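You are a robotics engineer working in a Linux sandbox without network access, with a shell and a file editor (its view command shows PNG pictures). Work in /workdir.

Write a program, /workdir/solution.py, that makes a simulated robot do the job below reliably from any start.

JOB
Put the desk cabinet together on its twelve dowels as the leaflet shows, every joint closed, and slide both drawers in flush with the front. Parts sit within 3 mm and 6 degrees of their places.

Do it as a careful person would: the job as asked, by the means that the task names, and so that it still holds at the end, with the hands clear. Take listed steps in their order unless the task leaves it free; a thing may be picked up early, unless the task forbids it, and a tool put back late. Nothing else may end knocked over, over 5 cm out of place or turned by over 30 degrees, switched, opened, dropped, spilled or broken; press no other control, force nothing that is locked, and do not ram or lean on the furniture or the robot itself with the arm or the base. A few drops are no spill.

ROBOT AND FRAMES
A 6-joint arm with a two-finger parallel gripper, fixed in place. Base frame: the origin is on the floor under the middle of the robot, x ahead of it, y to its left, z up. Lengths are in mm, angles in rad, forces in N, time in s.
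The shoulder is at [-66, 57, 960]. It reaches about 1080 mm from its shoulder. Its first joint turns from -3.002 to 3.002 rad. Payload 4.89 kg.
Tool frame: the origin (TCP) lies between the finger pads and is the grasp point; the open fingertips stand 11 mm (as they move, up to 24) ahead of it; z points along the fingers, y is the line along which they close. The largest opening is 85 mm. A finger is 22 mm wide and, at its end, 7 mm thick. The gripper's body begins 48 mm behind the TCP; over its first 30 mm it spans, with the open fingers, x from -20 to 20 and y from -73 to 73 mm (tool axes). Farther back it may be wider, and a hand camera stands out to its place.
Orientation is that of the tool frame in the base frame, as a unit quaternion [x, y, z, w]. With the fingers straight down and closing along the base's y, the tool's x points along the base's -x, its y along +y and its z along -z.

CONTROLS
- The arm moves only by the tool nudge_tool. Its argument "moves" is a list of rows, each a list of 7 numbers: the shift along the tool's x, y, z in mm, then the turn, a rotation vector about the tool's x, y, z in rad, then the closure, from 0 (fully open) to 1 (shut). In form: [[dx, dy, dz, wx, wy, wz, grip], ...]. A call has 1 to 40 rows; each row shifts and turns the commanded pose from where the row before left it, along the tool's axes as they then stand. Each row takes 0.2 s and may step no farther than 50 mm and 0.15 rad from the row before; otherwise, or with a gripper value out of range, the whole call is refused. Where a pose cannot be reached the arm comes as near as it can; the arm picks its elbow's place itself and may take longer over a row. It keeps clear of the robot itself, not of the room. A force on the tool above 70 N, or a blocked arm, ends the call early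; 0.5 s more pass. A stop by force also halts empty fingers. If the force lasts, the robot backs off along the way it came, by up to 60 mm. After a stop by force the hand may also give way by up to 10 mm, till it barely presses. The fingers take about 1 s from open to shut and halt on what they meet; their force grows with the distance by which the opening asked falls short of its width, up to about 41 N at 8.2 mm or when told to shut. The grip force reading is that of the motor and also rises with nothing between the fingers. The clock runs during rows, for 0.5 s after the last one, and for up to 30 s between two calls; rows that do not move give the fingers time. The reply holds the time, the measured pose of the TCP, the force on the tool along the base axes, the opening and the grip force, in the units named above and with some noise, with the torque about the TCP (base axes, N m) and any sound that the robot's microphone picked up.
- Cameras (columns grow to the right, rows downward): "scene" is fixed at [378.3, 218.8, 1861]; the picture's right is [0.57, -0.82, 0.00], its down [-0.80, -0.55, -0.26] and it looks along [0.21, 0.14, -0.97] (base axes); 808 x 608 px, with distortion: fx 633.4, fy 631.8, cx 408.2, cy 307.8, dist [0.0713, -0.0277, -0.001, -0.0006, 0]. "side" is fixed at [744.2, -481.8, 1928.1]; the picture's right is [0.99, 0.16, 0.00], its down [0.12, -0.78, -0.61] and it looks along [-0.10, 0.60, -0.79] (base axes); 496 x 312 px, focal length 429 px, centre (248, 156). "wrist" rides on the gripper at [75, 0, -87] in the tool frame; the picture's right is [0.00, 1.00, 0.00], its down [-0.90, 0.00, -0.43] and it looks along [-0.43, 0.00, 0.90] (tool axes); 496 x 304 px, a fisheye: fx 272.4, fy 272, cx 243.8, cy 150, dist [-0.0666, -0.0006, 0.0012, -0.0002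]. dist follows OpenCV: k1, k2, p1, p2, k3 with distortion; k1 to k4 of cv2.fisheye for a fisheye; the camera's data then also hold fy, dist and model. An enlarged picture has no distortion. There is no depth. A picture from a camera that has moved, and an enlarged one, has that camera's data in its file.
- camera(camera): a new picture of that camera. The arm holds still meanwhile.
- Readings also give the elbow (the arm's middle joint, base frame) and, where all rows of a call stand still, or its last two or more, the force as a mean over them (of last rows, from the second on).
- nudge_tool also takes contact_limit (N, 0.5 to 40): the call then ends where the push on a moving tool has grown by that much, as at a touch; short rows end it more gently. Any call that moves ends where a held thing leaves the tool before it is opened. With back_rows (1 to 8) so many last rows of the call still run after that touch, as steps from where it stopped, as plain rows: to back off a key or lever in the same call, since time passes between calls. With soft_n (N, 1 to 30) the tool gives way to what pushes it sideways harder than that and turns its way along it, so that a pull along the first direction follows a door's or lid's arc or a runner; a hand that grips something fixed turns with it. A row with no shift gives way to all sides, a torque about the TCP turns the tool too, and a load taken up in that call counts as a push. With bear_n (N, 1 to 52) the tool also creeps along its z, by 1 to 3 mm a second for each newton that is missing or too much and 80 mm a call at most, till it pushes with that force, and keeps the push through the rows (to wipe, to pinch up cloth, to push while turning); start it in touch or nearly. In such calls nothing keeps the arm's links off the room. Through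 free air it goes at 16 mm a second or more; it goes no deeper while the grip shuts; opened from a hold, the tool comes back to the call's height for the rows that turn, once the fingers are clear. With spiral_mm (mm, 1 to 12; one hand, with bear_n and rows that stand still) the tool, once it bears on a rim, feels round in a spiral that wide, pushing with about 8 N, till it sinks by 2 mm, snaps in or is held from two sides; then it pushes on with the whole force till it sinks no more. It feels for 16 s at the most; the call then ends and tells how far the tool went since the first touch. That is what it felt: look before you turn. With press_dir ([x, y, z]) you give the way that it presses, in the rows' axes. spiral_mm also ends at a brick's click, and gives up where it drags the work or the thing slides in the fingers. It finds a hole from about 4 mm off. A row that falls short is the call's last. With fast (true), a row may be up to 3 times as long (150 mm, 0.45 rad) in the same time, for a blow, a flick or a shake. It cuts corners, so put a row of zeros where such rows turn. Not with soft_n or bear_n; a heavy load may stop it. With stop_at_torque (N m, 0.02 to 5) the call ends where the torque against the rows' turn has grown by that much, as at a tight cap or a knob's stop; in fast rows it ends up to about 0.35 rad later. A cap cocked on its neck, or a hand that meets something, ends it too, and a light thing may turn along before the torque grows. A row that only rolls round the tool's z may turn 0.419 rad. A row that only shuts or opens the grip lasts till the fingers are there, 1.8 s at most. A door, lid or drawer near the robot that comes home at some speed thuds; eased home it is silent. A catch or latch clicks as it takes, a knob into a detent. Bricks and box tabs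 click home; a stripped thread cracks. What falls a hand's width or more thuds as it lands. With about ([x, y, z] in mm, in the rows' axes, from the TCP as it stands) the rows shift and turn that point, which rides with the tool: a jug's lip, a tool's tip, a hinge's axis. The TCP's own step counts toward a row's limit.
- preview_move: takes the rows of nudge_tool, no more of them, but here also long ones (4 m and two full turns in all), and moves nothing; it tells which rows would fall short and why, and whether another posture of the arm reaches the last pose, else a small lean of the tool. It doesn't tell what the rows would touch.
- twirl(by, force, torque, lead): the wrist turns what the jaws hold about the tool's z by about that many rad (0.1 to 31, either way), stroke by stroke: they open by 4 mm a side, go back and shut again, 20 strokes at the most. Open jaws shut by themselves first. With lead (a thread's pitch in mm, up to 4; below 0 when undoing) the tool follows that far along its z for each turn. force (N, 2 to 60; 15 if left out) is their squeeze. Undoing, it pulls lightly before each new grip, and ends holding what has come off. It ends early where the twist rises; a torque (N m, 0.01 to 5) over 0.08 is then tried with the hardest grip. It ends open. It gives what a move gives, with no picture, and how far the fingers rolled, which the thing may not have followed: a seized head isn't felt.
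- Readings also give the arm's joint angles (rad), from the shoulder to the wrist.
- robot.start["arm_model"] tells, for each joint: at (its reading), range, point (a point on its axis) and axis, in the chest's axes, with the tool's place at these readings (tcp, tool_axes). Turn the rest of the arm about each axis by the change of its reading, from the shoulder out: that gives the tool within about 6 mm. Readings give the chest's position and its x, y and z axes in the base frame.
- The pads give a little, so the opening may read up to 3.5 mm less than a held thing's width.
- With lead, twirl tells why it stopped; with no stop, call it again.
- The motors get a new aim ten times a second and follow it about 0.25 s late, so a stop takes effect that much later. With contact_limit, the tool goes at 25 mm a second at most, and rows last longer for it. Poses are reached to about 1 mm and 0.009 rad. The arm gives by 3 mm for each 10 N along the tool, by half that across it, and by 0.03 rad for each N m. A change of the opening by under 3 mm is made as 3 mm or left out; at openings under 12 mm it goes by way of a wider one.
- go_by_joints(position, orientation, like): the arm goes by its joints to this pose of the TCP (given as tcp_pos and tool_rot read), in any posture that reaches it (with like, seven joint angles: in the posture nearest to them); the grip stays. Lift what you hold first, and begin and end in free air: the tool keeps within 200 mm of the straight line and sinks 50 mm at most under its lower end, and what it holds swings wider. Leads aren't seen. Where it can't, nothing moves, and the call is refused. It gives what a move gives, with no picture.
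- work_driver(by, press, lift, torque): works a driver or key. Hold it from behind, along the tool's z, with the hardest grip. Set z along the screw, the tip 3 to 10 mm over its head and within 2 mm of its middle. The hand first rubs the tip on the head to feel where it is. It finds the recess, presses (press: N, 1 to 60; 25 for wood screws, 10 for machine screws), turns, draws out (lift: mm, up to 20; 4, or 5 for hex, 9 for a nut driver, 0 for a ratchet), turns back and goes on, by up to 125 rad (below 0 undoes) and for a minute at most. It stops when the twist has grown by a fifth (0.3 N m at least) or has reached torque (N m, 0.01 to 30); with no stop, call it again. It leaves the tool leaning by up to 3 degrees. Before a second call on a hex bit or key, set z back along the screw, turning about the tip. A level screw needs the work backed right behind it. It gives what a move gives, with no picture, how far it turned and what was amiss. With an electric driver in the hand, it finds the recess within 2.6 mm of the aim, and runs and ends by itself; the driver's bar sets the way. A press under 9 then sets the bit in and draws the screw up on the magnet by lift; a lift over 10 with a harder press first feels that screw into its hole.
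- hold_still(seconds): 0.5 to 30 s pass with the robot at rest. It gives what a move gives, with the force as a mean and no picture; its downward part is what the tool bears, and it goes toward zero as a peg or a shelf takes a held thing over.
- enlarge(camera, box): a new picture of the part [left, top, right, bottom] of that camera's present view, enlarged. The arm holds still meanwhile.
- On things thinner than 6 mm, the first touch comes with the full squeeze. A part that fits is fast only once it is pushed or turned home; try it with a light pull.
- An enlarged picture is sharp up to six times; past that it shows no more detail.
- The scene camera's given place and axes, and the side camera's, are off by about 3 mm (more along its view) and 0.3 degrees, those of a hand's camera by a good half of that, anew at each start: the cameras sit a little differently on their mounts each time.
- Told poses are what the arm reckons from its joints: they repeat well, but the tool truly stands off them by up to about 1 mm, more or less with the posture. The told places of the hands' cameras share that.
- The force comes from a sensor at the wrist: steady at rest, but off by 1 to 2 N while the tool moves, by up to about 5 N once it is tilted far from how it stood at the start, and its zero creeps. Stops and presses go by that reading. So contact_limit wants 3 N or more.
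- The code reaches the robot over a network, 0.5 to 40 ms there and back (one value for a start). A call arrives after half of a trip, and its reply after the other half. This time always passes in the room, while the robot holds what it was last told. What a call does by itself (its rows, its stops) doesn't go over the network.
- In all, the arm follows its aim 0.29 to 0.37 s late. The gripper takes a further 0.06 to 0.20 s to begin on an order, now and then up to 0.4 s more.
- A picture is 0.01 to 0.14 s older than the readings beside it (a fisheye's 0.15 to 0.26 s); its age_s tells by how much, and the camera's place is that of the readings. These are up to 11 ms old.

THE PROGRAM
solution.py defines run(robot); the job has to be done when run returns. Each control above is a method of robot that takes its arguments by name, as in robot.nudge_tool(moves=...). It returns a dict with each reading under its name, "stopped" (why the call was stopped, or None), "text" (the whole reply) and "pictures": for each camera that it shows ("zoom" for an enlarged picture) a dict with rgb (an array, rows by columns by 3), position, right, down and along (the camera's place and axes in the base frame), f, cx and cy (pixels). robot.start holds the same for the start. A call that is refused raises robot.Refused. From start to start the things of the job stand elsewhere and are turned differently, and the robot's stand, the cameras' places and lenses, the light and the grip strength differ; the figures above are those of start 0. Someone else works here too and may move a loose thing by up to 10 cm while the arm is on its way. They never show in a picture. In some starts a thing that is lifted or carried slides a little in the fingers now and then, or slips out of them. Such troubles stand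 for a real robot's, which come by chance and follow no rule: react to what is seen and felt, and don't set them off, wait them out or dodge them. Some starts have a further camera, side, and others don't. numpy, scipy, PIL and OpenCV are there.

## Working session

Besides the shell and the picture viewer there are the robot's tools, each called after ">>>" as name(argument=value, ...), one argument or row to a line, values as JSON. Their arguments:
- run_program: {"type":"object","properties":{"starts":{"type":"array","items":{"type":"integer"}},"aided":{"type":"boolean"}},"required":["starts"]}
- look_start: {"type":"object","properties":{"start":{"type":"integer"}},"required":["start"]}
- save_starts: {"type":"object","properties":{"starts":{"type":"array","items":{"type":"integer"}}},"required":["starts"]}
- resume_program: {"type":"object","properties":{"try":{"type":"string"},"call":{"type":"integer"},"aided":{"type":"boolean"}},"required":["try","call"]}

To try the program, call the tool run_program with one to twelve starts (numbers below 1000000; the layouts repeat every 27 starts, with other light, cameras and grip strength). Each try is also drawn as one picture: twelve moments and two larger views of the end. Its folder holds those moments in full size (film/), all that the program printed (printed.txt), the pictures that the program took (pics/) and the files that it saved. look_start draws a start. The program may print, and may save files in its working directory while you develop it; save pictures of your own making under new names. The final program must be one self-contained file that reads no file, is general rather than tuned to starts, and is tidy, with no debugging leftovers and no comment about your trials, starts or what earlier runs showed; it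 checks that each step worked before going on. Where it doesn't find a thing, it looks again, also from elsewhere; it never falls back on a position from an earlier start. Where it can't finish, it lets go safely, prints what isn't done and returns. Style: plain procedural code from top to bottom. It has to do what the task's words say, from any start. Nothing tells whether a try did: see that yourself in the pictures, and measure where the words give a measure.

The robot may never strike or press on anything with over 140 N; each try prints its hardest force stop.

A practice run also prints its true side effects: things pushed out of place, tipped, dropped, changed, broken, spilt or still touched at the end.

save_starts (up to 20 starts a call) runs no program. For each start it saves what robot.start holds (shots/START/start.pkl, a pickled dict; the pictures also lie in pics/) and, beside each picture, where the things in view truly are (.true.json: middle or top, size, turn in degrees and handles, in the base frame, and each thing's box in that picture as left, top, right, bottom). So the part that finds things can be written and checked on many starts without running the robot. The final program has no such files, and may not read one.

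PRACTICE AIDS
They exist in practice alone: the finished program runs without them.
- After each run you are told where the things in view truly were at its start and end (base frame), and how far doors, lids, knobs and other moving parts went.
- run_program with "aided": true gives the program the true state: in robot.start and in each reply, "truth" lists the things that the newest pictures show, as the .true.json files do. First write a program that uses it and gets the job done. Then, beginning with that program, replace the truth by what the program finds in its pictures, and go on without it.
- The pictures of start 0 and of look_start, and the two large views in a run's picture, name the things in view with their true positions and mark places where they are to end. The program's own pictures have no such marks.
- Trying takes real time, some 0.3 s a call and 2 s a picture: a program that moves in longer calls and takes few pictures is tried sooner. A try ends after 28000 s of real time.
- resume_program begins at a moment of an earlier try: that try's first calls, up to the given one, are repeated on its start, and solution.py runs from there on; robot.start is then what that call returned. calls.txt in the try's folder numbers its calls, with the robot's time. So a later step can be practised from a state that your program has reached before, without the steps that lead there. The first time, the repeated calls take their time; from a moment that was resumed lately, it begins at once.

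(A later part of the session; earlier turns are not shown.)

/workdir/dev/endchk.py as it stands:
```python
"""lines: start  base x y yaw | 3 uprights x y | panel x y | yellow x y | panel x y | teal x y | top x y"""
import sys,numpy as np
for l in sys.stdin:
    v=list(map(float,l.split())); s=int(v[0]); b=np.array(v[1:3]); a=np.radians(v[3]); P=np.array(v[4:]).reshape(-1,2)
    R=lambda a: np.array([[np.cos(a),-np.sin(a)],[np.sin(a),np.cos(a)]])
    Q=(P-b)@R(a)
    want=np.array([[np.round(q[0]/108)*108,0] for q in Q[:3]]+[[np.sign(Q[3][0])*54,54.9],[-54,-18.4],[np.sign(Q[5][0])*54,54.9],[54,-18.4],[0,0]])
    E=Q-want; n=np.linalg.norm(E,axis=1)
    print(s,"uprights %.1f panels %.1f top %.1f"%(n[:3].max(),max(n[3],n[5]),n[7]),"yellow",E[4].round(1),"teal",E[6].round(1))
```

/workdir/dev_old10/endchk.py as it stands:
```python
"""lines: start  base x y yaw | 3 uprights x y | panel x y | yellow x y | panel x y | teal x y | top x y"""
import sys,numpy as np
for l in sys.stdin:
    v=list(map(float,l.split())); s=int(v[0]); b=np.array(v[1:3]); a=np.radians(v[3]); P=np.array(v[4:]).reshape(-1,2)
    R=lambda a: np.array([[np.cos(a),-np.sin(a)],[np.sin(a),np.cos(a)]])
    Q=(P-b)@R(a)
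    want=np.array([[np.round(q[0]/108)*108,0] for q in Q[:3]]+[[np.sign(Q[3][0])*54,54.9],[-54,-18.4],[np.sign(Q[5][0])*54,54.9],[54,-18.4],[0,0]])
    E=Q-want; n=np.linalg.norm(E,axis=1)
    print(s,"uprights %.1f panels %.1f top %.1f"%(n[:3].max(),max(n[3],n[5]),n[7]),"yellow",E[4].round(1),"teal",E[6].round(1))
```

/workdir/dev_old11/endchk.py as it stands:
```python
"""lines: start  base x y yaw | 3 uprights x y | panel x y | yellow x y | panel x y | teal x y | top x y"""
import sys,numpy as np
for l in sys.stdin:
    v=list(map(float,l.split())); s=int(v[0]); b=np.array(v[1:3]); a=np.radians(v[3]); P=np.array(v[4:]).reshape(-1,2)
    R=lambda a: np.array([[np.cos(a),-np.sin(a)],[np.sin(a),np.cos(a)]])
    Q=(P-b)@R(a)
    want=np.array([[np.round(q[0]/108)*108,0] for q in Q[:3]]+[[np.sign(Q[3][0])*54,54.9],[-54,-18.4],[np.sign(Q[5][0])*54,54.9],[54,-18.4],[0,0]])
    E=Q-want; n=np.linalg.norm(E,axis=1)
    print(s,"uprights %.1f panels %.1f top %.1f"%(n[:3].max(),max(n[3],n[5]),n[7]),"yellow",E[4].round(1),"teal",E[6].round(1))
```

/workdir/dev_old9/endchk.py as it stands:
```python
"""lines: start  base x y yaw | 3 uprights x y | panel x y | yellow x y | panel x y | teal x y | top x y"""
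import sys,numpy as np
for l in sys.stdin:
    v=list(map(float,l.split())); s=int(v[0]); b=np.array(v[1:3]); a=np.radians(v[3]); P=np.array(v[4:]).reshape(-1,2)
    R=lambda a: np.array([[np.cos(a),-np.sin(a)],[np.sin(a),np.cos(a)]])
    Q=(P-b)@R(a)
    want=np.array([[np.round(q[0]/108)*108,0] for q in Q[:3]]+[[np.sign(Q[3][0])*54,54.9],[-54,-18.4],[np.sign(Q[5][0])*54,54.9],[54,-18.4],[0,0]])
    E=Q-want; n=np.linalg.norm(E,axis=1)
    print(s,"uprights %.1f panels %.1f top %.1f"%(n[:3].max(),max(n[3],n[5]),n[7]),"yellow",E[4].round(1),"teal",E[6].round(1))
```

>>> run_program(
  starts=[21,22,23,24,25,26,258,313,422,531],
)

```text
start 21: the program ran to its end; ended at 1268 s after 698 calls; force stops 0; side effects: none; picture: runs/048_start21/film.png
truly, at the start (base frame, mm): cabinet base middle [726.0, 447.0, 750.0], turned 128.0 degrees; beech dowel middle [397.0, 516.0, 762.0], turned -42.0 degrees; beech dowel middle [427.0, 489.0, 762.0], turned -42.0 degrees; beech dowel middle [456.0, 462.0, 762.0], turned -42.0 degrees; beech dowel middle [486.0, 435.0, 762.0], turned -42.0 degrees; beech dowel middle [424.0, 545.0, 762.0], turned -42.0 degrees; beech dowel middle [454.0, 518.0, 762.0], turned -42.0 degrees; beech dowel middle [483.0, 491.0, 762.0], turned -42.0 degrees; beech dowel middle [513.0, 464.0, 762.0], turned -42.0 degrees; beech dowel middle [451.0, 575.0, 762.0], turned -42.0 degrees; beech dowel middle [481.0, 548.0, 762.0], turned -42.0 degrees; beech dowel middle [510.0, 521.0, 762.0], turned -42.0 degrees; beech dowel middle [540.0, 494.0, 762.0], turned -42.0 degrees; cabinet upright middle [764.0, 229.0, 770.0], turned 112.0 degrees; cabinet upright middle [621.0, 340.0, 770.0], turned 27.0 degrees; cabinet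 upright middle [842.0, 206.0, 770.0], turned -55.0 degrees
truly, at the end (base frame, mm): cabinet base middle [636.0, 357.0, 750.0], turned 135.0 degrees; cabinet upright middle [713.0, 281.0, 791.0], turned 135.0 degrees; cabinet upright middle [635.0, 357.0, 791.0], turned -45.0 degrees; cabinet upright middle [559.0, 433.0, 791.0], turned -45.0 degrees; thin back panel middle [636.0, 280.0, 786.0], turned -45.0 degrees; yellow drawer middle [687.0, 332.0, 790.0], turned 135.0 degrees; thin back panel middle [557.0, 354.0, 786.0], turned -45.0 degrees; teal drawer middle [610.0, 409.0, 790.0], turned 135.0 degrees; cabinet top middle [636.0, 356.0, 843.0], turned 135.0 degrees
drawer: the teal drawer is not where it was seen
The cabinet is together and both drawers are in.

start 22: the program ran to its end; ended at 1115 s after 628 calls; force stops 0; side effects: none; picture: runs/048_start22/film.png
truly, at the start (base frame, mm): cabinet base middle [652.0, 384.0, 750.0], turned -45.0 degrees; beech dowel middle [378.0, 537.0, 762.0], turned -18.0 degrees; beech dowel middle [416.0, 524.0, 762.0], turned -18.0 degrees; beech dowel middle [454.0, 512.0, 762.0], turned -18.0 degrees; beech dowel middle [492.0, 499.0, 762.0], turned -18.0 degrees; beech dowel middle [391.0, 575.0, 762.0], turned -18.0 degrees; beech dowel middle [429.0, 562.0, 762.0], turned -18.0 degrees; beech dowel middle [466.0, 550.0, 762.0], turned -18.0 degrees; beech dowel middle [504.0, 537.0, 762.0], turned -18.0 degrees; beech dowel middle [403.0, 613.0, 762.0], turned -18.0 degrees; beech dowel middle [441.0, 600.0, 762.0], turned -18.0 degrees; beech dowel middle [479.0, 588.0, 762.0], turned -18.0 degrees; beech dowel middle [517.0, 575.0, 762.0], turned -18.0 degrees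; cabinet upright middle [788.0, 476.0, 770.0], turned -72.0 degrees; cabinet upright middle [777.0, 193.0, 770.0], turned 37.0 degrees; cabinet upright middle [641.0, 245.0, 770.0], turned 56.0 degrees
truly, at the end (base frame, mm): cabinet base middle [649.0, 382.0, 750.0], turned -47.0 degrees; beech dowel middle [546.0, 432.0, 764.0], turned -47.0 degrees; beech dowel middle [604.0, 488.0, 764.0], turned -14.0 degrees; beech dowel middle [620.0, 354.0, 764.0], turned -47.0 degrees; beech dowel middle [678.0, 409.0, 764.0], turned -39.0 degrees; beech dowel middle [694.0, 275.0, 764.0], turned -35.0 degrees; beech dowel middle [752.0, 331.0, 764.0], turned -46.0 degrees; beech dowel middle [546.0, 433.0, 817.0], turned -13.0 degrees; beech dowel middle [604.0, 488.0, 817.0], turned -13.0 degrees; beech dowel middle [619.0, 354.0, 817.0], turned -40.0 degrees; beech dowel middle [678.0, 409.0, 817.0], turned -48.0 degrees; beech dowel middle [694.0, 276.0, 817.0], turned -47.0 degrees; beech dowel middle [752.0, 331.0, 817.0], turned -36.0 degrees; cabinet upright middle [723.0, 303.0, 791.0], turned -46.0 degrees; cabinet upright middle [575.0, 460.0, 791.0], turned 134.0 degrees; cabinet upright middle [649.0, 381.0, 791.0], turned 133.0 degrees
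The cabinet is together and both drawers are in.

start 23: the program ran to its end; ended at 963 s after 562 calls; force stops 0; side effects: none; picture: runs/048_start23/film.png
truly, at the start (base frame, mm): cabinet base middle [616.0, 368.0, 750.0], turned -28.0 degrees; beech dowel middle [327.0, 482.0, 762.0], turned -24.0 degrees; beech dowel middle [363.0, 466.0, 762.0], turned -24.0 degrees; beech dowel middle [400.0, 450.0, 762.0], turned -24.0 degrees; beech dowel middle [436.0, 433.0, 762.0], turned -24.0 degrees; beech dowel middle [343.0, 519.0, 762.0], turned -24.0 degrees; beech dowel middle [380.0, 502.0, 762.0], turned -24.0 degrees; beech dowel middle [416.0, 486.0, 762.0], turned -24.0 degrees; beech dowel middle [452.0, 470.0, 762.0], turned -24.0 degrees; beech dowel middle [359.0, 555.0, 762.0], turned -24.0 degrees; beech dowel middle [396.0, 539.0, 762.0], turned -24.0 degrees; beech dowel middle [432.0, 523.0, 762.0], turned -24.0 degrees; beech dowel middle [469.0, 506.0, 762.0], turned -24.0 degrees; cabinet upright middle [769.0, 200.0, 770.0], turned -126.0 degrees; cabinet upright middle [840.0, -20.0, 770.0], turned 43.0 degrees; cabinet upright middle [682.0, 130.0, 770.0], turned -175.0 degrees
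truly, at the end (base frame, mm): cabinet base middle [614.0, 367.0, 750.0], turned -27.0 degrees; cabinet upright middle [518.0, 417.0, 791.0], turned -27.0 degrees; cabinet upright middle [710.0, 318.0, 791.0], turned 153.0 degrees; cabinet upright middle [614.0, 367.0, 791.0], turned 152.0 degrees; thin back panel middle [591.0, 441.0, 786.0], turned -28.0 degrees; yellow drawer middle [558.0, 376.0, 790.0], turned -28.0 degrees; thin back panel middle [687.0, 392.0, 786.0], turned -27.0 degrees; teal drawer middle [654.0, 327.0, 790.0], turned -27.0 degrees; cabinet top middle [614.0, 368.0, 843.0], turned -27.0 degrees
The cabinet is together and both drawers are in.

start 24: the program ran to its end; ended at 1221 s after 681 calls; force stops 0; side effects: none; picture: runs/048_start24/film.png
truly, at the start (base frame, mm): cabinet base middle [706.0, 448.0, 750.0], turned 11.0 degrees; beech dowel middle [416.0, 662.0, 762.0], turned -65.0 degrees; beech dowel middle [432.0, 626.0, 762.0], turned -65.0 degrees; beech dowel middle [449.0, 590.0, 762.0], turned -65.0 degrees; beech dowel middle [466.0, 553.0, 762.0], turned -65.0 degrees; beech dowel middle [452.0, 679.0, 762.0], turned -65.0 degrees; beech dowel middle [469.0, 643.0, 762.0], turned -65.0 degrees; beech dowel middle [485.0, 606.0, 762.0], turned -65.0 degrees; beech dowel middle [502.0, 570.0, 762.0], turned -65.0 degrees; beech dowel middle [488.0, 696.0, 762.0], turned -65.0 degrees; beech dowel middle [505.0, 659.0, 762.0], turned -65.0 degrees; beech dowel middle [522.0, 623.0, 762.0], turned -65.0 degrees; beech dowel middle [538.0, 587.0, 762.0], turned -65.0 degrees; cabinet upright middle [797.0, 303.0, 770.0], turned -31.0 degrees; cabinet upright middle [817.0, 251.0,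 770.0], turned -45.0 degrees; cabinet upright middle [863.0, 230.0, 770.0], turned 132.0 degrees
truly, at the end (base frame, mm): cabinet base middle [705.0, 449.0, 750.0], turned 10.0 degrees; cabinet upright middle [705.0, 448.0, 791.0], turned 9.0 degrees; cabinet upright middle [599.0, 429.0, 791.0], turned 10.0 degrees; cabinet upright middle [812.0, 468.0, 791.0], turned -169.0 degrees; thin back panel middle [642.0, 493.0, 786.0], turned 10.0 degrees; yellow drawer middle [655.0, 421.0, 790.0], turned 10.0 degrees; thin back panel middle [749.0, 512.0, 786.0], turned 10.0 degrees; teal drawer middle [762.0, 440.0, 790.0], turned 10.0 degrees; cabinet top middle [705.0, 448.0, 843.0], turned -170.0 degrees
top: the top slipped in the fingers
top: the top is not where it was seen
The cabinet is together and both drawers are in.

start 25: the program ran to its end; ended at 1375 s after 699 calls; force stops 0; side effects: none; picture: runs/048_start25/film.png
truly, at the start (base frame, mm): cabinet base middle [665.0, 351.0, 750.0], turned 120.0 degrees; beech dowel middle [365.0, 468.0, 762.0], turned -41.0 degrees; beech dowel middle [396.0, 442.0, 762.0], turned -41.0 degrees; beech dowel middle [426.0, 415.0, 762.0], turned -41.0 degrees; beech dowel middle [456.0, 389.0, 762.0], turned -41.0 degrees; beech dowel middle [392.0, 498.0, 762.0], turned -41.0 degrees; beech dowel middle [422.0, 472.0, 762.0], turned -41.0 degrees; beech dowel middle [452.0, 445.0, 762.0], turned -41.0 degrees; beech dowel middle [482.0, 419.0, 762.0], turned -41.0 degrees; beech dowel middle [418.0, 528.0, 762.0], turned -41.0 degrees; beech dowel middle [448.0, 502.0, 762.0], turned -41.0 degrees; beech dowel middle [478.0, 475.0, 762.0], turned -41.0 degrees; beech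 dowel middle [508.0, 449.0, 762.0], turned -41.0 degrees; cabinet upright middle [989.0, -41.0, 770.0], turned -37.0 degrees; cabinet upright middle [837.0, 165.0, 770.0], turned 41.0 degrees; cabinet upright middle [887.0, -84.0, 770.0], turned 45.0 degrees
truly, at the end (base frame, mm): cabinet base middle [659.0, 347.0, 750.0], turned 120.0 degrees; cabinet upright middle [605.0, 441.0, 791.0], turned -60.0 degrees; cabinet upright middle [660.0, 347.0, 791.0], turned 120.0 degrees; cabinet upright middle [713.0, 254.0, 791.0], turned 120.0 degrees; thin back panel middle [639.0, 273.0, 786.0], turned -60.0 degrees; yellow drawer middle [703.0, 309.0, 790.0], turned 120.0 degrees; thin back panel middle [585.0, 367.0, 786.0], turned 120.0 degrees; teal drawer middle [647.0, 403.0, 790.0], turned 121.0 degrees; cabinet top middle [659.0, 347.0, 843.0], turned -60.0 degrees
top: the top slipped in the fingers
top: the top was not gripped, the fingers closed to 0.0 mm
top: the top slipped in the fingers
drawer: the yellow drawer slipped in the fingers
The cabinet is together and both drawers are in.

start 26: the program ran to its end; ended at 1711 s after 706 calls; force stops 0; side effects: none; picture: runs/048_start26/film.png
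truly, at the start (base frame, mm): cabinet base middle [694.0, 452.0, 750.0], turned -50.0 degrees; beech dowel middle [339.0, 614.0, 762.0], turned -48.0 degrees; beech dowel middle [366.0, 584.0, 762.0], turned -48.0 degrees; beech dowel middle [393.0, 554.0, 762.0], turned -48.0 degrees; beech dowel middle [419.0, 524.0, 762.0], turned -48.0 degrees; beech dowel middle [369.0, 640.0, 762.0], turned -48.0 degrees; beech dowel middle [396.0, 611.0, 762.0], turned -48.0 degrees; beech dowel middle [423.0, 581.0, 762.0], turned -48.0 degrees; beech dowel middle [449.0, 551.0, 762.0], turned -48.0 degrees; beech dowel middle [399.0, 667.0, 762.0], turned -48.0 degrees; beech dowel middle [426.0, 637.0, 762.0], turned -48.0 degrees; beech dowel middle [452.0, 607.0, 762.0], turned -48.0 degrees; beech dowel middle [479.0, 578.0, 762.0], turned -48.0 degrees; cabinet upright middle [575.0, 361.0, 770.0], turned 9.0 degrees; cabinet upright middle [735.0, 263.0, 770.0], turned 129.0 degrees; cabinet upright middle [956.0, 77.0, 770.0], turned -35.0 degrees
truly, at the end (base frame, mm): cabinet base middle [694.0, 452.0, 750.0], turned -50.0 degrees; beech dowel middle [733.0, 344.0, 764.0], turned -106.0 degrees; beech dowel middle [664.0, 427.0, 764.0], turned -80.0 degrees; beech dowel middle [655.0, 561.0, 764.0], turned -80.0 degrees; beech dowel middle [594.0, 509.0, 764.0], turned -50.0 degrees; beech dowel middle [369.0, 640.0, 762.0], turned -48.0 degrees; beech dowel middle [396.0, 611.0, 762.0], turned -48.0 degrees; beech dowel middle [423.0, 581.0, 762.0], turned -48.0 degrees; beech dowel middle [725.0, 478.0, 764.0], turned -80.0 degrees; beech dowel middle [399.0, 667.0, 762.0], turned -48.0 degrees; beech dowel middle [426.0, 637.0, 762.0], turned -48.0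 degrees; beech dowel middle [452.0, 607.0, 762.0], turned -48.0 degrees; beech dowel middle [479.0, 578.0, 762.0], turned -48.0 degrees; cabinet upright middle [575.0, 361.0, 770.0], turned 9.0 degrees; cabinet upright middle [735.0, 263.0, 770.0], turned 129.0 degrees; cabinet upright middle [956.0, 77.0, 770.0], turned -35.0 degrees
lower dowel: the dowel 12 slipped in the fingers
lower dowel: the drawer 1 cannot be tipped
lower dowel: the dowel 12 was not found
lower dowel: the dowel 12 was not found
lower dowel: the dowel 12 was not found
lower dowel: the dowel 12 was not found
Not done: lower dowel, lower dowel, middle upright, bring the cabinet within reach, outer upright, outer upright, make room for the drawers, back panel, back panel, upper dowel, upper dowel, upper dowel, upper dowel, upper dowel, upper dowel, top, drawer, drawer, put the rack back, check the drawers, clear the hand

start 258: the program ran to its end; ended at 1300 s after 721 calls; force stops 0; side effects: none; picture: runs/048_start258/film.png
truly, at the start (base frame, mm): cabinet base middle [673.0, 468.0, 750.0], turned 46.0 degrees; beech dowel middle [486.0, 633.0, 762.0], turned -31.0 degrees; beech dowel middle [520.0, 613.0, 762.0], turned -31.0 degrees; beech dowel middle [555.0, 592.0, 762.0], turned -31.0 degrees; beech dowel middle [589.0, 572.0, 762.0], turned -31.0 degrees; beech dowel middle [506.0, 668.0, 762.0], turned -31.0 degrees; beech dowel middle [541.0, 647.0, 762.0], turned -31.0 degrees; beech dowel middle [575.0, 627.0, 762.0], turned -31.0 degrees; beech dowel middle [610.0, 606.0, 762.0], turned -31.0 degrees; beech dowel middle [527.0, 702.0, 762.0], turned -31.0 degrees; beech dowel middle [561.0, 682.0, 762.0], turned -31.0 degrees; beech dowel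 middle [596.0, 661.0, 762.0], turned -31.0 degrees; beech dowel middle [630.0, 641.0, 762.0], turned -31.0 degrees; cabinet upright middle [1072.0, 15.0, 770.0], turned 140.0 degrees; cabinet upright middle [748.0, 286.0, 770.0], turned 87.0 degrees; cabinet upright middle [935.0, 58.0, 770.0], turned 45.0 degrees
truly, at the end (base frame, mm): cabinet base middle [671.0, 467.0, 750.0], turned 46.0 degrees; cabinet upright middle [746.0, 544.0, 791.0], turned 45.0 degrees; cabinet upright middle [671.0, 467.0, 791.0], turned 45.0 degrees; cabinet upright middle [595.0, 390.0, 791.0], turned 46.0 degrees; thin back panel middle [594.0, 466.0, 786.0], turned 46.0 degrees; yellow drawer middle [647.0, 414.0, 790.0], turned 46.0 degrees; thin back panel middle [670.0, 544.0, 786.0], turned 46.0 degrees; teal drawer middle [723.0, 493.0, 790.0], turned 46.0 degrees; cabinet top middle [671.0, 466.0, 843.0], turned 45.0 degrees
The cabinet is together and both drawers are in.

start 313: the program ran to its end; ended at 1111 s after 597 calls; force stops 0; side effects: none; picture: runs/048_start313/film.png
truly, at the start (base frame, mm): cabinet base middle [718.0, 448.0, 750.0], turned -49.0 degrees; beech dowel middle [349.0, 585.0, 762.0], turned -53.0 degrees; beech dowel middle [373.0, 553.0, 762.0], turned -53.0 degrees; beech dowel middle [397.0, 521.0, 762.0], turned -53.0 degrees; beech dowel middle [421.0, 490.0, 762.0], turned -53.0 degrees; beech dowel middle [381.0, 609.0, 762.0], turned -53.0 degrees; beech dowel middle [405.0, 578.0, 762.0], turned -53.0 degrees; beech dowel middle [429.0, 546.0, 762.0], turned -53.0 degrees; beech dowel middle [453.0, 514.0, 762.0], turned -53.0 degrees; beech dowel middle [413.0, 634.0, 762.0], turned -53.0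 degrees; beech dowel middle [437.0, 602.0, 762.0], turned -53.0 degrees; beech dowel middle [461.0, 570.0, 762.0], turned -53.0 degrees; beech dowel middle [485.0, 538.0, 762.0], turned -53.0 degrees; cabinet upright middle [608.0, 341.0, 770.0], turned 83.0 degrees; cabinet upright middle [723.0, 180.0, 770.0], turned -158.0 degrees; cabinet upright middle [826.0, 124.0, 770.0], turned -44.0 degrees
truly, at the end (base frame, mm): cabinet base middle [718.0, 448.0, 750.0], turned -49.0 degrees; beech dowel middle [760.0, 340.0, 764.0], turned -79.0 degrees; beech dowel middle [688.0, 422.0, 764.0], turned -81.0 degrees; beech dowel middle [677.0, 555.0, 764.0], turned -79.0 degrees; beech dowel middle [617.0, 503.0, 764.0], turned -79.0 degrees; beech dowel middle [688.0, 422.0, 817.0], turned -82.0 degrees; beech dowel middle [617.0, 502.0, 817.0], turned -82.0 degrees; beech dowel middle [820.0, 393.0, 764.0], turned -79.0 degrees; beech dowel middle [748.0, 474.0, 764.0], turned -79.0 degrees; beech dowel middle [820.0, 393.0, 817.0], turned -81.0 degrees; beech dowel middle [760.0, 340.0, 817.0], turned -82.0 degrees; beech dowel middle [749.0, 475.0, 817.0], turned -48.0 degrees; beech dowel middle [677.0, 555.0, 817.0], turned -60.0 degrees; cabinet upright middle [718.0, 449.0, 791.0], turned 131.0 degrees; cabinet upright middle [647.0, 529.0, 791.0], turned -49.0 degrees; cabinet upright middle [790.0, 367.0, 791.0], turned -49.0 degrees
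back panel: the back panel 2 slipped in the fingers
back panel: the back panel 2 slipped in the fingers
upper dowel: the dowel 1 slipped in the fingers
drawer: the yellow drawer slipped in the fingers
The cabinet is together and both drawers are in.

start 422: the program ran to its end; ended at 1285 s after 720 calls; force stops 0; side effects: none; picture: runs/048_start422/film.png
truly, at the start (base frame, mm): cabinet base middle [737.0, 540.0, 750.0], turned -162.0 degrees; beech dowel middle [415.0, 620.0, 762.0], turned -56.0 degrees; beech dowel middle [437.0, 586.0, 762.0], turned -56.0 degrees; beech dowel middle [460.0, 553.0, 762.0], turned -56.0 degrees; beech dowel middle [482.0, 520.0, 762.0], turned -56.0 degrees; beech dowel middle [448.0, 642.0, 762.0], turned -56.0 degrees; beech dowel middle [471.0, 609.0, 762.0], turned -56.0 degrees; beech dowel middle [493.0, 575.0, 762.0], turned -56.0 degrees; beech dowel middle [515.0, 542.0, 762.0], turned -56.0 degrees; beech dowel middle [482.0, 664.0, 762.0], turned -56.0 degrees; beech dowel middle [504.0, 631.0, 762.0], turned -56.0 degrees; beech dowel middle [526.0, 598.0, 762.0], turned -56.0 degrees; beech dowel middle [548.0, 564.0, 762.0], turned -56.0 degrees; cabinet upright middle [698.0, 334.0, 770.0], turned -123.0 degrees; cabinet upright middle [785.0, 255.0, 770.0], turned 147.0 degrees; cabinet upright middle [885.0, 255.0, 770.0], turned -31.0 degrees
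truly, at the end (base frame, mm): cabinet base middle [663.0, 466.0, 750.0], turned -157.0 degrees; cabinet upright middle [663.0, 466.0, 791.0], turned 22.0 degrees; cabinet upright middle [762.0, 507.0, 791.0], turned -157.0 degrees; cabinet upright middle [563.0, 424.0, 791.0], turned 23.0 degrees; thin back panel middle [733.0, 436.0, 786.0], turned 23.0 degrees; yellow drawer middle [706.0, 503.0, 790.0], turned -157.0 degrees; thin back panel middle [635.0, 392.0, 786.0], turned 23.0 degrees; teal drawer middle [606.0, 461.0, 790.0], turned -157.0 degrees; cabinet top middle [663.0, 465.0, 843.0], turned -157.0 degrees
The cabinet is together and both drawers are in.

start 531: the program ran to its end; ended at 1303 s after 711 calls; force stops 0; side effects: none; picture: runs/048_start531/film.png
truly, at the start (base frame, mm): cabinet base middle [836.0, 396.0, 750.0], turned 134.0 degrees; beech dowel middle [514.0, 395.0, 762.0], turned -33.0 degrees; beech dowel middle [548.0, 373.0, 762.0], turned -33.0 degrees; beech dowel middle [581.0, 352.0, 762.0], turned -33.0 degrees; beech dowel middle [615.0, 330.0, 762.0], turned -33.0 degrees; beech dowel middle [536.0, 429.0, 762.0], turned -33.0 degrees; beech dowel middle [569.0, 407.0, 762.0], turned -33.0 degrees; beech dowel middle [603.0, 386.0, 762.0], turned -33.0 degrees; beech dowel middle [637.0, 364.0, 762.0], turned -33.0 degrees; beech dowel middle [557.0, 462.0, 762.0], turned -33.0 degrees; beech dowel middle [591.0, 441.0, 762.0], turned -33.0 degrees; beech dowel middle [625.0, 419.0, 762.0], turned -33.0 degrees; beech dowel middle [658.0, 398.0, 762.0], turned -33.0 degrees; cabinet upright middle [802.0, 159.0, 770.0], turned 62.0 degrees; cabinet upright middle [714.0, 291.0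, 770.0], turned 117.0 degrees; cabinet upright middle [991.0, -46.0, 770.0], turned 76.0 degrees
truly, at the end (base frame, mm): cabinet base middle [763.0, 302.0, 750.0], turned 39.0 degrees; cabinet upright middle [679.0, 233.0, 791.0], turned 39.0 degrees; cabinet upright middle [762.0, 302.0, 791.0], turned 39.0 degrees; cabinet upright middle [846.0, 370.0, 791.0], turned 39.0 degrees; thin back panel middle [684.0, 312.0, 786.0], turned 39.0 degrees; yellow drawer middle [732.0, 253.0, 790.0], turned 39.0 degrees; thin back panel middle [768.0, 381.0, 786.0], turned 39.0 degrees; teal drawer middle [816.0, 322.0, 790.0], turned 39.0 degrees; cabinet top middle [763.0, 302.0, 843.0], turned 39.0 degrees
The cabinet is together and both drawers are in.
```

```bash
cd /workdir; python3 dev/endchk.py <<'E'
21 636 357 135 713 281 635 357 559 433 636 280 687 332 557 354 610 409 636 356
23 614 367 -27 518 417 710 318 614 367 591 441 558 376 687 392 654 327 614 368
24 705 449 10 705 448 599 429 812 468 642 493 655 421 749 512 762 440 705 448
25 659 347 120 605 441 660 347 713 254 639 273 703 309 585 367 647 403 659 347
258 671 467 46 746 544 671 467 595 390 594 466 647 414 670 544 723 493 671 466
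422 663 466 -157 663 466 762 507 563 424 733 436 706 503 635 392 606 461 663 465
531 763 302 39 679 233 762 302 846 370 684 312 732 253 768 381 816 322 763 302
47 600 378 135 677 301 523 454 599 377 599 300 652 353 521 375 575 429 600 377
E
ls runs/048_start26/pics | wc -l; ls runs/048_start26/film; sed -n 100,175p runs/048_start26/calls.txt | tr '\n' ';'
```

```text
21 uprights 1.0 panels 3.1 top 1.0 yellow [0.3 0. ] teal [1.2 0. ]
23 uprights 1.0 panels 0.6 top 1.0 yellow [0. 1.] teal [-0.2  0.9]
24 uprights 1.3 panels 0.7 top 1.0 yellow [-0.1 -0.5] teal [ 0.6 -0.4]
25 uprights 1.0 panels 0.9 top 0.0 yellow [-0.9 -0.7] teal [0.5 0.8]
258 uprights 1.2 panels 1.0 top 1.0 yellow [-0.8 -1.2] teal [ 0.8 -0.9]
422 uprights 1.3 panels 2.4 top 1.0 yellow [-0.   1.1] teal [0.4 0.7]
531 uprights 1.0 panels 3.4 top 0.0 yellow [-0.9 -0.2] teal [-0.2  0.6]
47 uprights 1.4 panels 3.1 top 1.0 yellow [-0.4 -0.7] teal [-0.3  0. ]
688
00_0s.png
01_56s.png
02_106s.png
03_171s.png
04_274s.png
05_432s.png
06_653s.png
07_813s.png
08_1008s.png
09_1251s.png
10_1526s.png
11_1711s.png
100 169.0 s nudge_tool;101 170.5 s nudge_tool;102 171.6 s nudge_tool;103 172.5 s nudge_tool;104 173.8 s nudge_tool;105 176.5 s nudge_tool;106 177.4 s nudge_tool;107 181.9 s nudge_tool;108 182.8 s go_by_joints;109 184.5 s nudge_tool;110 184.5 s enlarge;111 185.7 s nudge_tool;112 187.6 s nudge_tool;113 189.3 s nudge_tool;114 190.6 s nudge_tool;115 196.0 s nudge_tool;116 196.0 s enlarge;117 196.1 s enlarge;118 197.2 s nudge_tool;119 199.1 s nudge_tool;120 201.1 s hold_still;121 203.2 s nudge_tool;122 209.3 s nudge_tool;123 210.2 s go_by_joints;124 211.7 s nudge_tool;125 211.7 s camera;126 213.6 s nudge_tool;127 213.6 s enlarge;128 215.2 s enlarge;129 216.8 s enlarge;130 218.3 s enlarge;131 224.5 s nudge_tool;132 224.5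 s enlarge;133 229.5 s nudge_tool;134 229.5 s enlarge;135 235.0 s nudge_tool;136 235.1 s enlarge;137 240.0 s nudge_tool;138 240.1 s enlarge;139 246.4 s nudge_tool;140 246.5 s enlarge;141 251.3 s nudge_tool;142 251.3 s enlarge;143 260.2 s nudge_tool;144 260.3 s enlarge;145 265.3 s nudge_tool;146 265.3 s enlarge;147 270.2 s nudge_tool;148 270.3 s enlarge;149 274.1 s nudge_tool;150 274.2 s enlarge;151 278.2 s nudge_tool;152 278.2 s enlarge;153 282.4 s nudge_tool;154 282.5 s enlarge;155 287.1 s nudge_tool;156 287.2 s enlarge;157 292.2 s nudge_tool;158 292.2 s enlarge;159 297.6 s nudge_tool;160 297.6 s enlarge;161 302.6 s nudge_tool;162 302.6 s enlarge;163 308.1 s nudge_tool;164 308.1 s enlarge;165 313.1 s nudge_tool;166 313.2 s enlarge;167 318.7 s nudge_tool;168 318.8 s enlarge;169 323.7 s nudge_tool;170 323.8 s enlarge;171 328.9 s nudge_tool;172 329.0 s enlarge;173 330.6 s enlarge;174 332.1 s enlarge;175 333.6 s enlarge;
```

View /workdir/runs/048_start26/film.png

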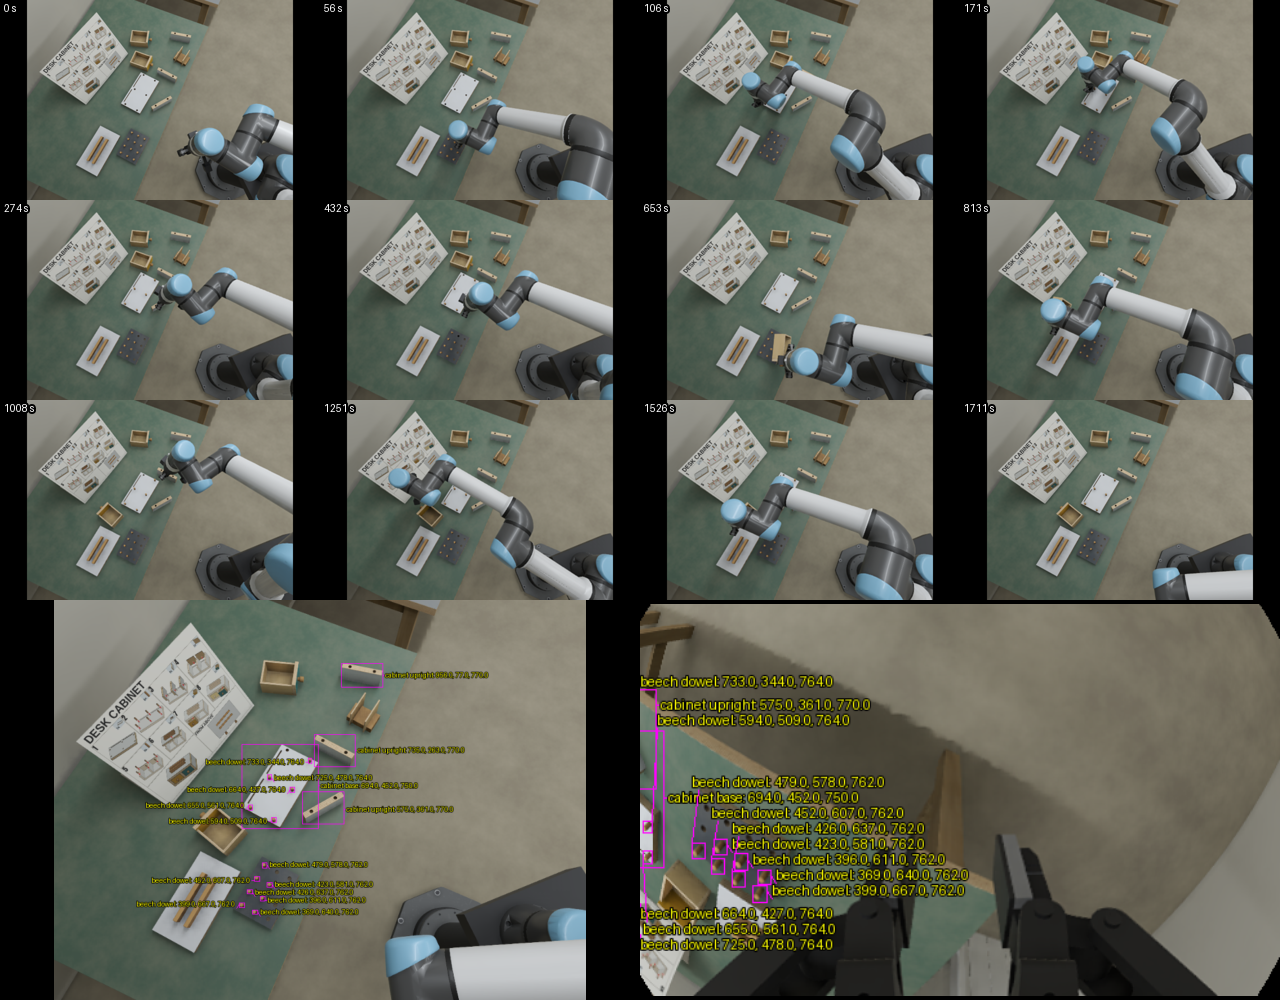

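View /workdir/runs/048_start22/film.png

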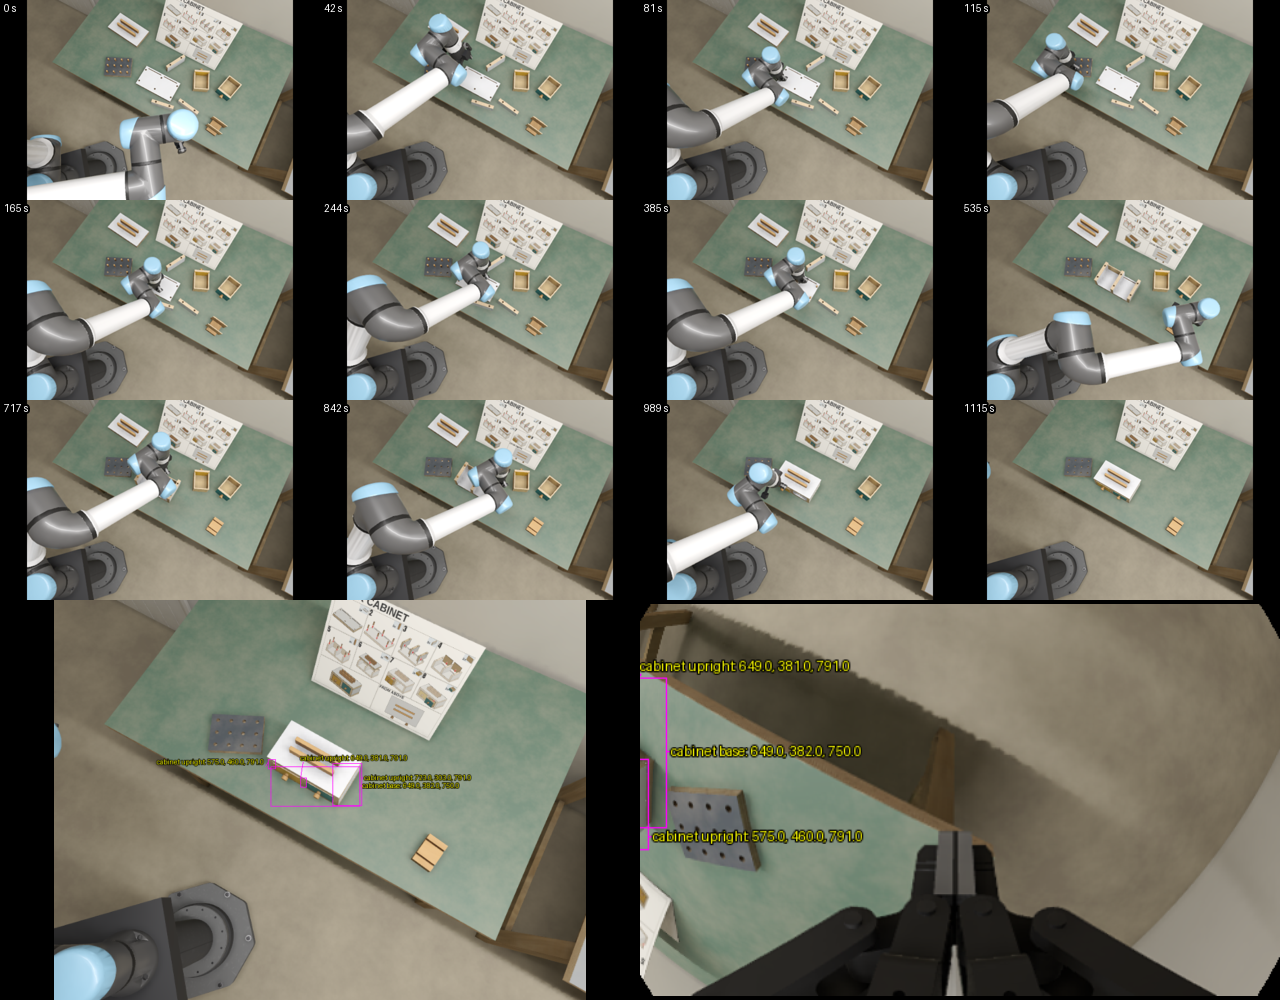

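View /workdir/runs/048_start313/film.png

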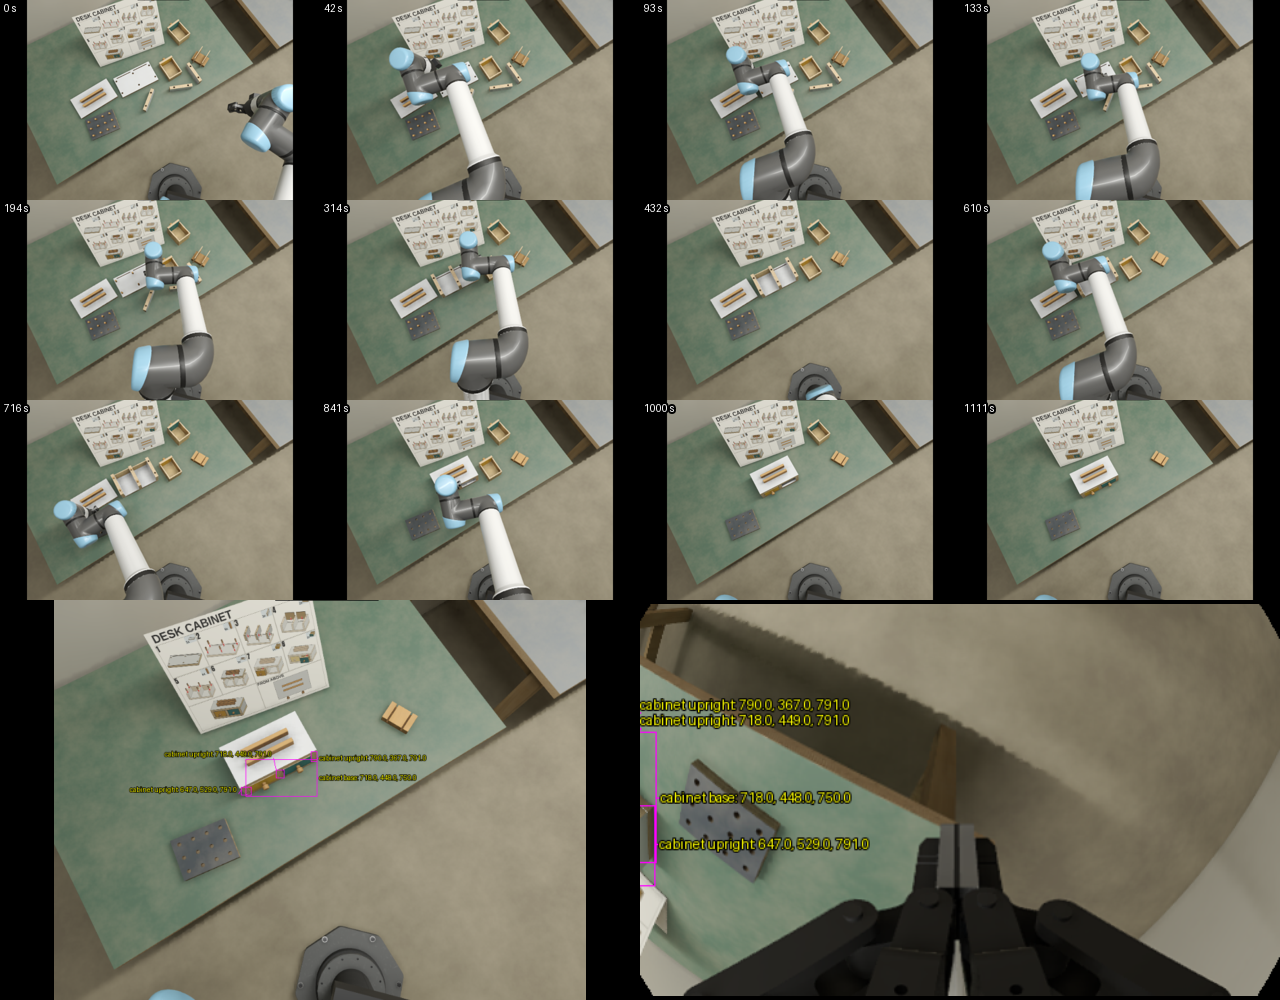

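```bash
cd /workdir; grep -h "TRUE thin" runs/*/printed.txt; grep -n "panel" runs/043_start20/log.txt | cut -c1-200 | head -60; ls runs
```

```text
[1120] TRUE thin back panel (-54 57 46 y0 t4)
[1178] TRUE thin back panel (-53 55 46 y-0 t0)
[1290] TRUE thin back panel (-54 53 46 y-1 t4) (498 13 34 y0 t0)
[1283] TRUE thin back panel (-53 57 46 y-0 t4) (54 58 46 y-0 t4)
[4085] TRUE thin back panel (217 -169 50 y85 t90) (237 -115 40 y-5 t6)
[2875] TRUE thin back panel (-54 55 46 y-0 t0) (251 -45 7 y-79 t90)
133:[348] === step 12 back panel (-54.0,) real 309 cpu 22
134:[348] pick back panel 2 lean 0 room 7.9 [ 0.   0.  68.9]  
137:[355]   seat back panel 2 [-0.1  0.1  0. ] [ 0.9 -0.5 -0.9] 0.97
139:[365]   in hand back panel 2 [ 0.1 -0.1  0. ] [-0.2 -0.5  0.2] 0.96
147:[392] === step 13 back panel (54.0,) real 353 cpu 23
148:[392] pick back panel 1 lean 10 room 7.9 [ 4.1  0.  68.5]  
150:[402]   seat back panel 1 [ 0.  0. -0.] [ 0.3 -1.4 -0.3] 0.97
152:[414]   in hand back panel 1 [ 0.  -0.1 -0. ] [-0.7 -1.8 -0.1] 0.93
020_start0
020_start1
020_start3
020_start5
021_start1
022_start2
022_start3
022_start5
022_start6
023_start0
023_start10
023_start11
023_start12
023_start13
023_start4
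023_start7
023_start8
023_start9
024_start10
025_start13
026_start13
027_start13
028_start13
029_start13
030_start30
030_start34
030_start36
030_start39
031_start32
031_start33
032_start33
033_start61
033_start66
034_start27
034_start28
034_start29
034_start31
034_start35
034_start37
034_start38
034_start40
035_start0
035_start1
035_start2
035_start3
035_start4
036_start1
036_start2
036_start3
037_start35
038_start54
038_start56
038_start57
038_start59
038_start60
038_start63
038_start64
038_start65
038_start67
038_start85
039_start63
039_start65
040_start117
040_start55
040_start58
040_start62
040_start86
040_start88
040_start90
040_start92
040_start93
040_start94
041_start14
041_start15
041_start16
041_start17
041_start18
041_start19
041_start20
043_start15
043_start20
044_start15
045_start42
045_start47
047_start15
048_start21
048_start22
048_start23
048_start24
048_start25
048_start258
048_start26
048_start313
048_start422
048_start531
```

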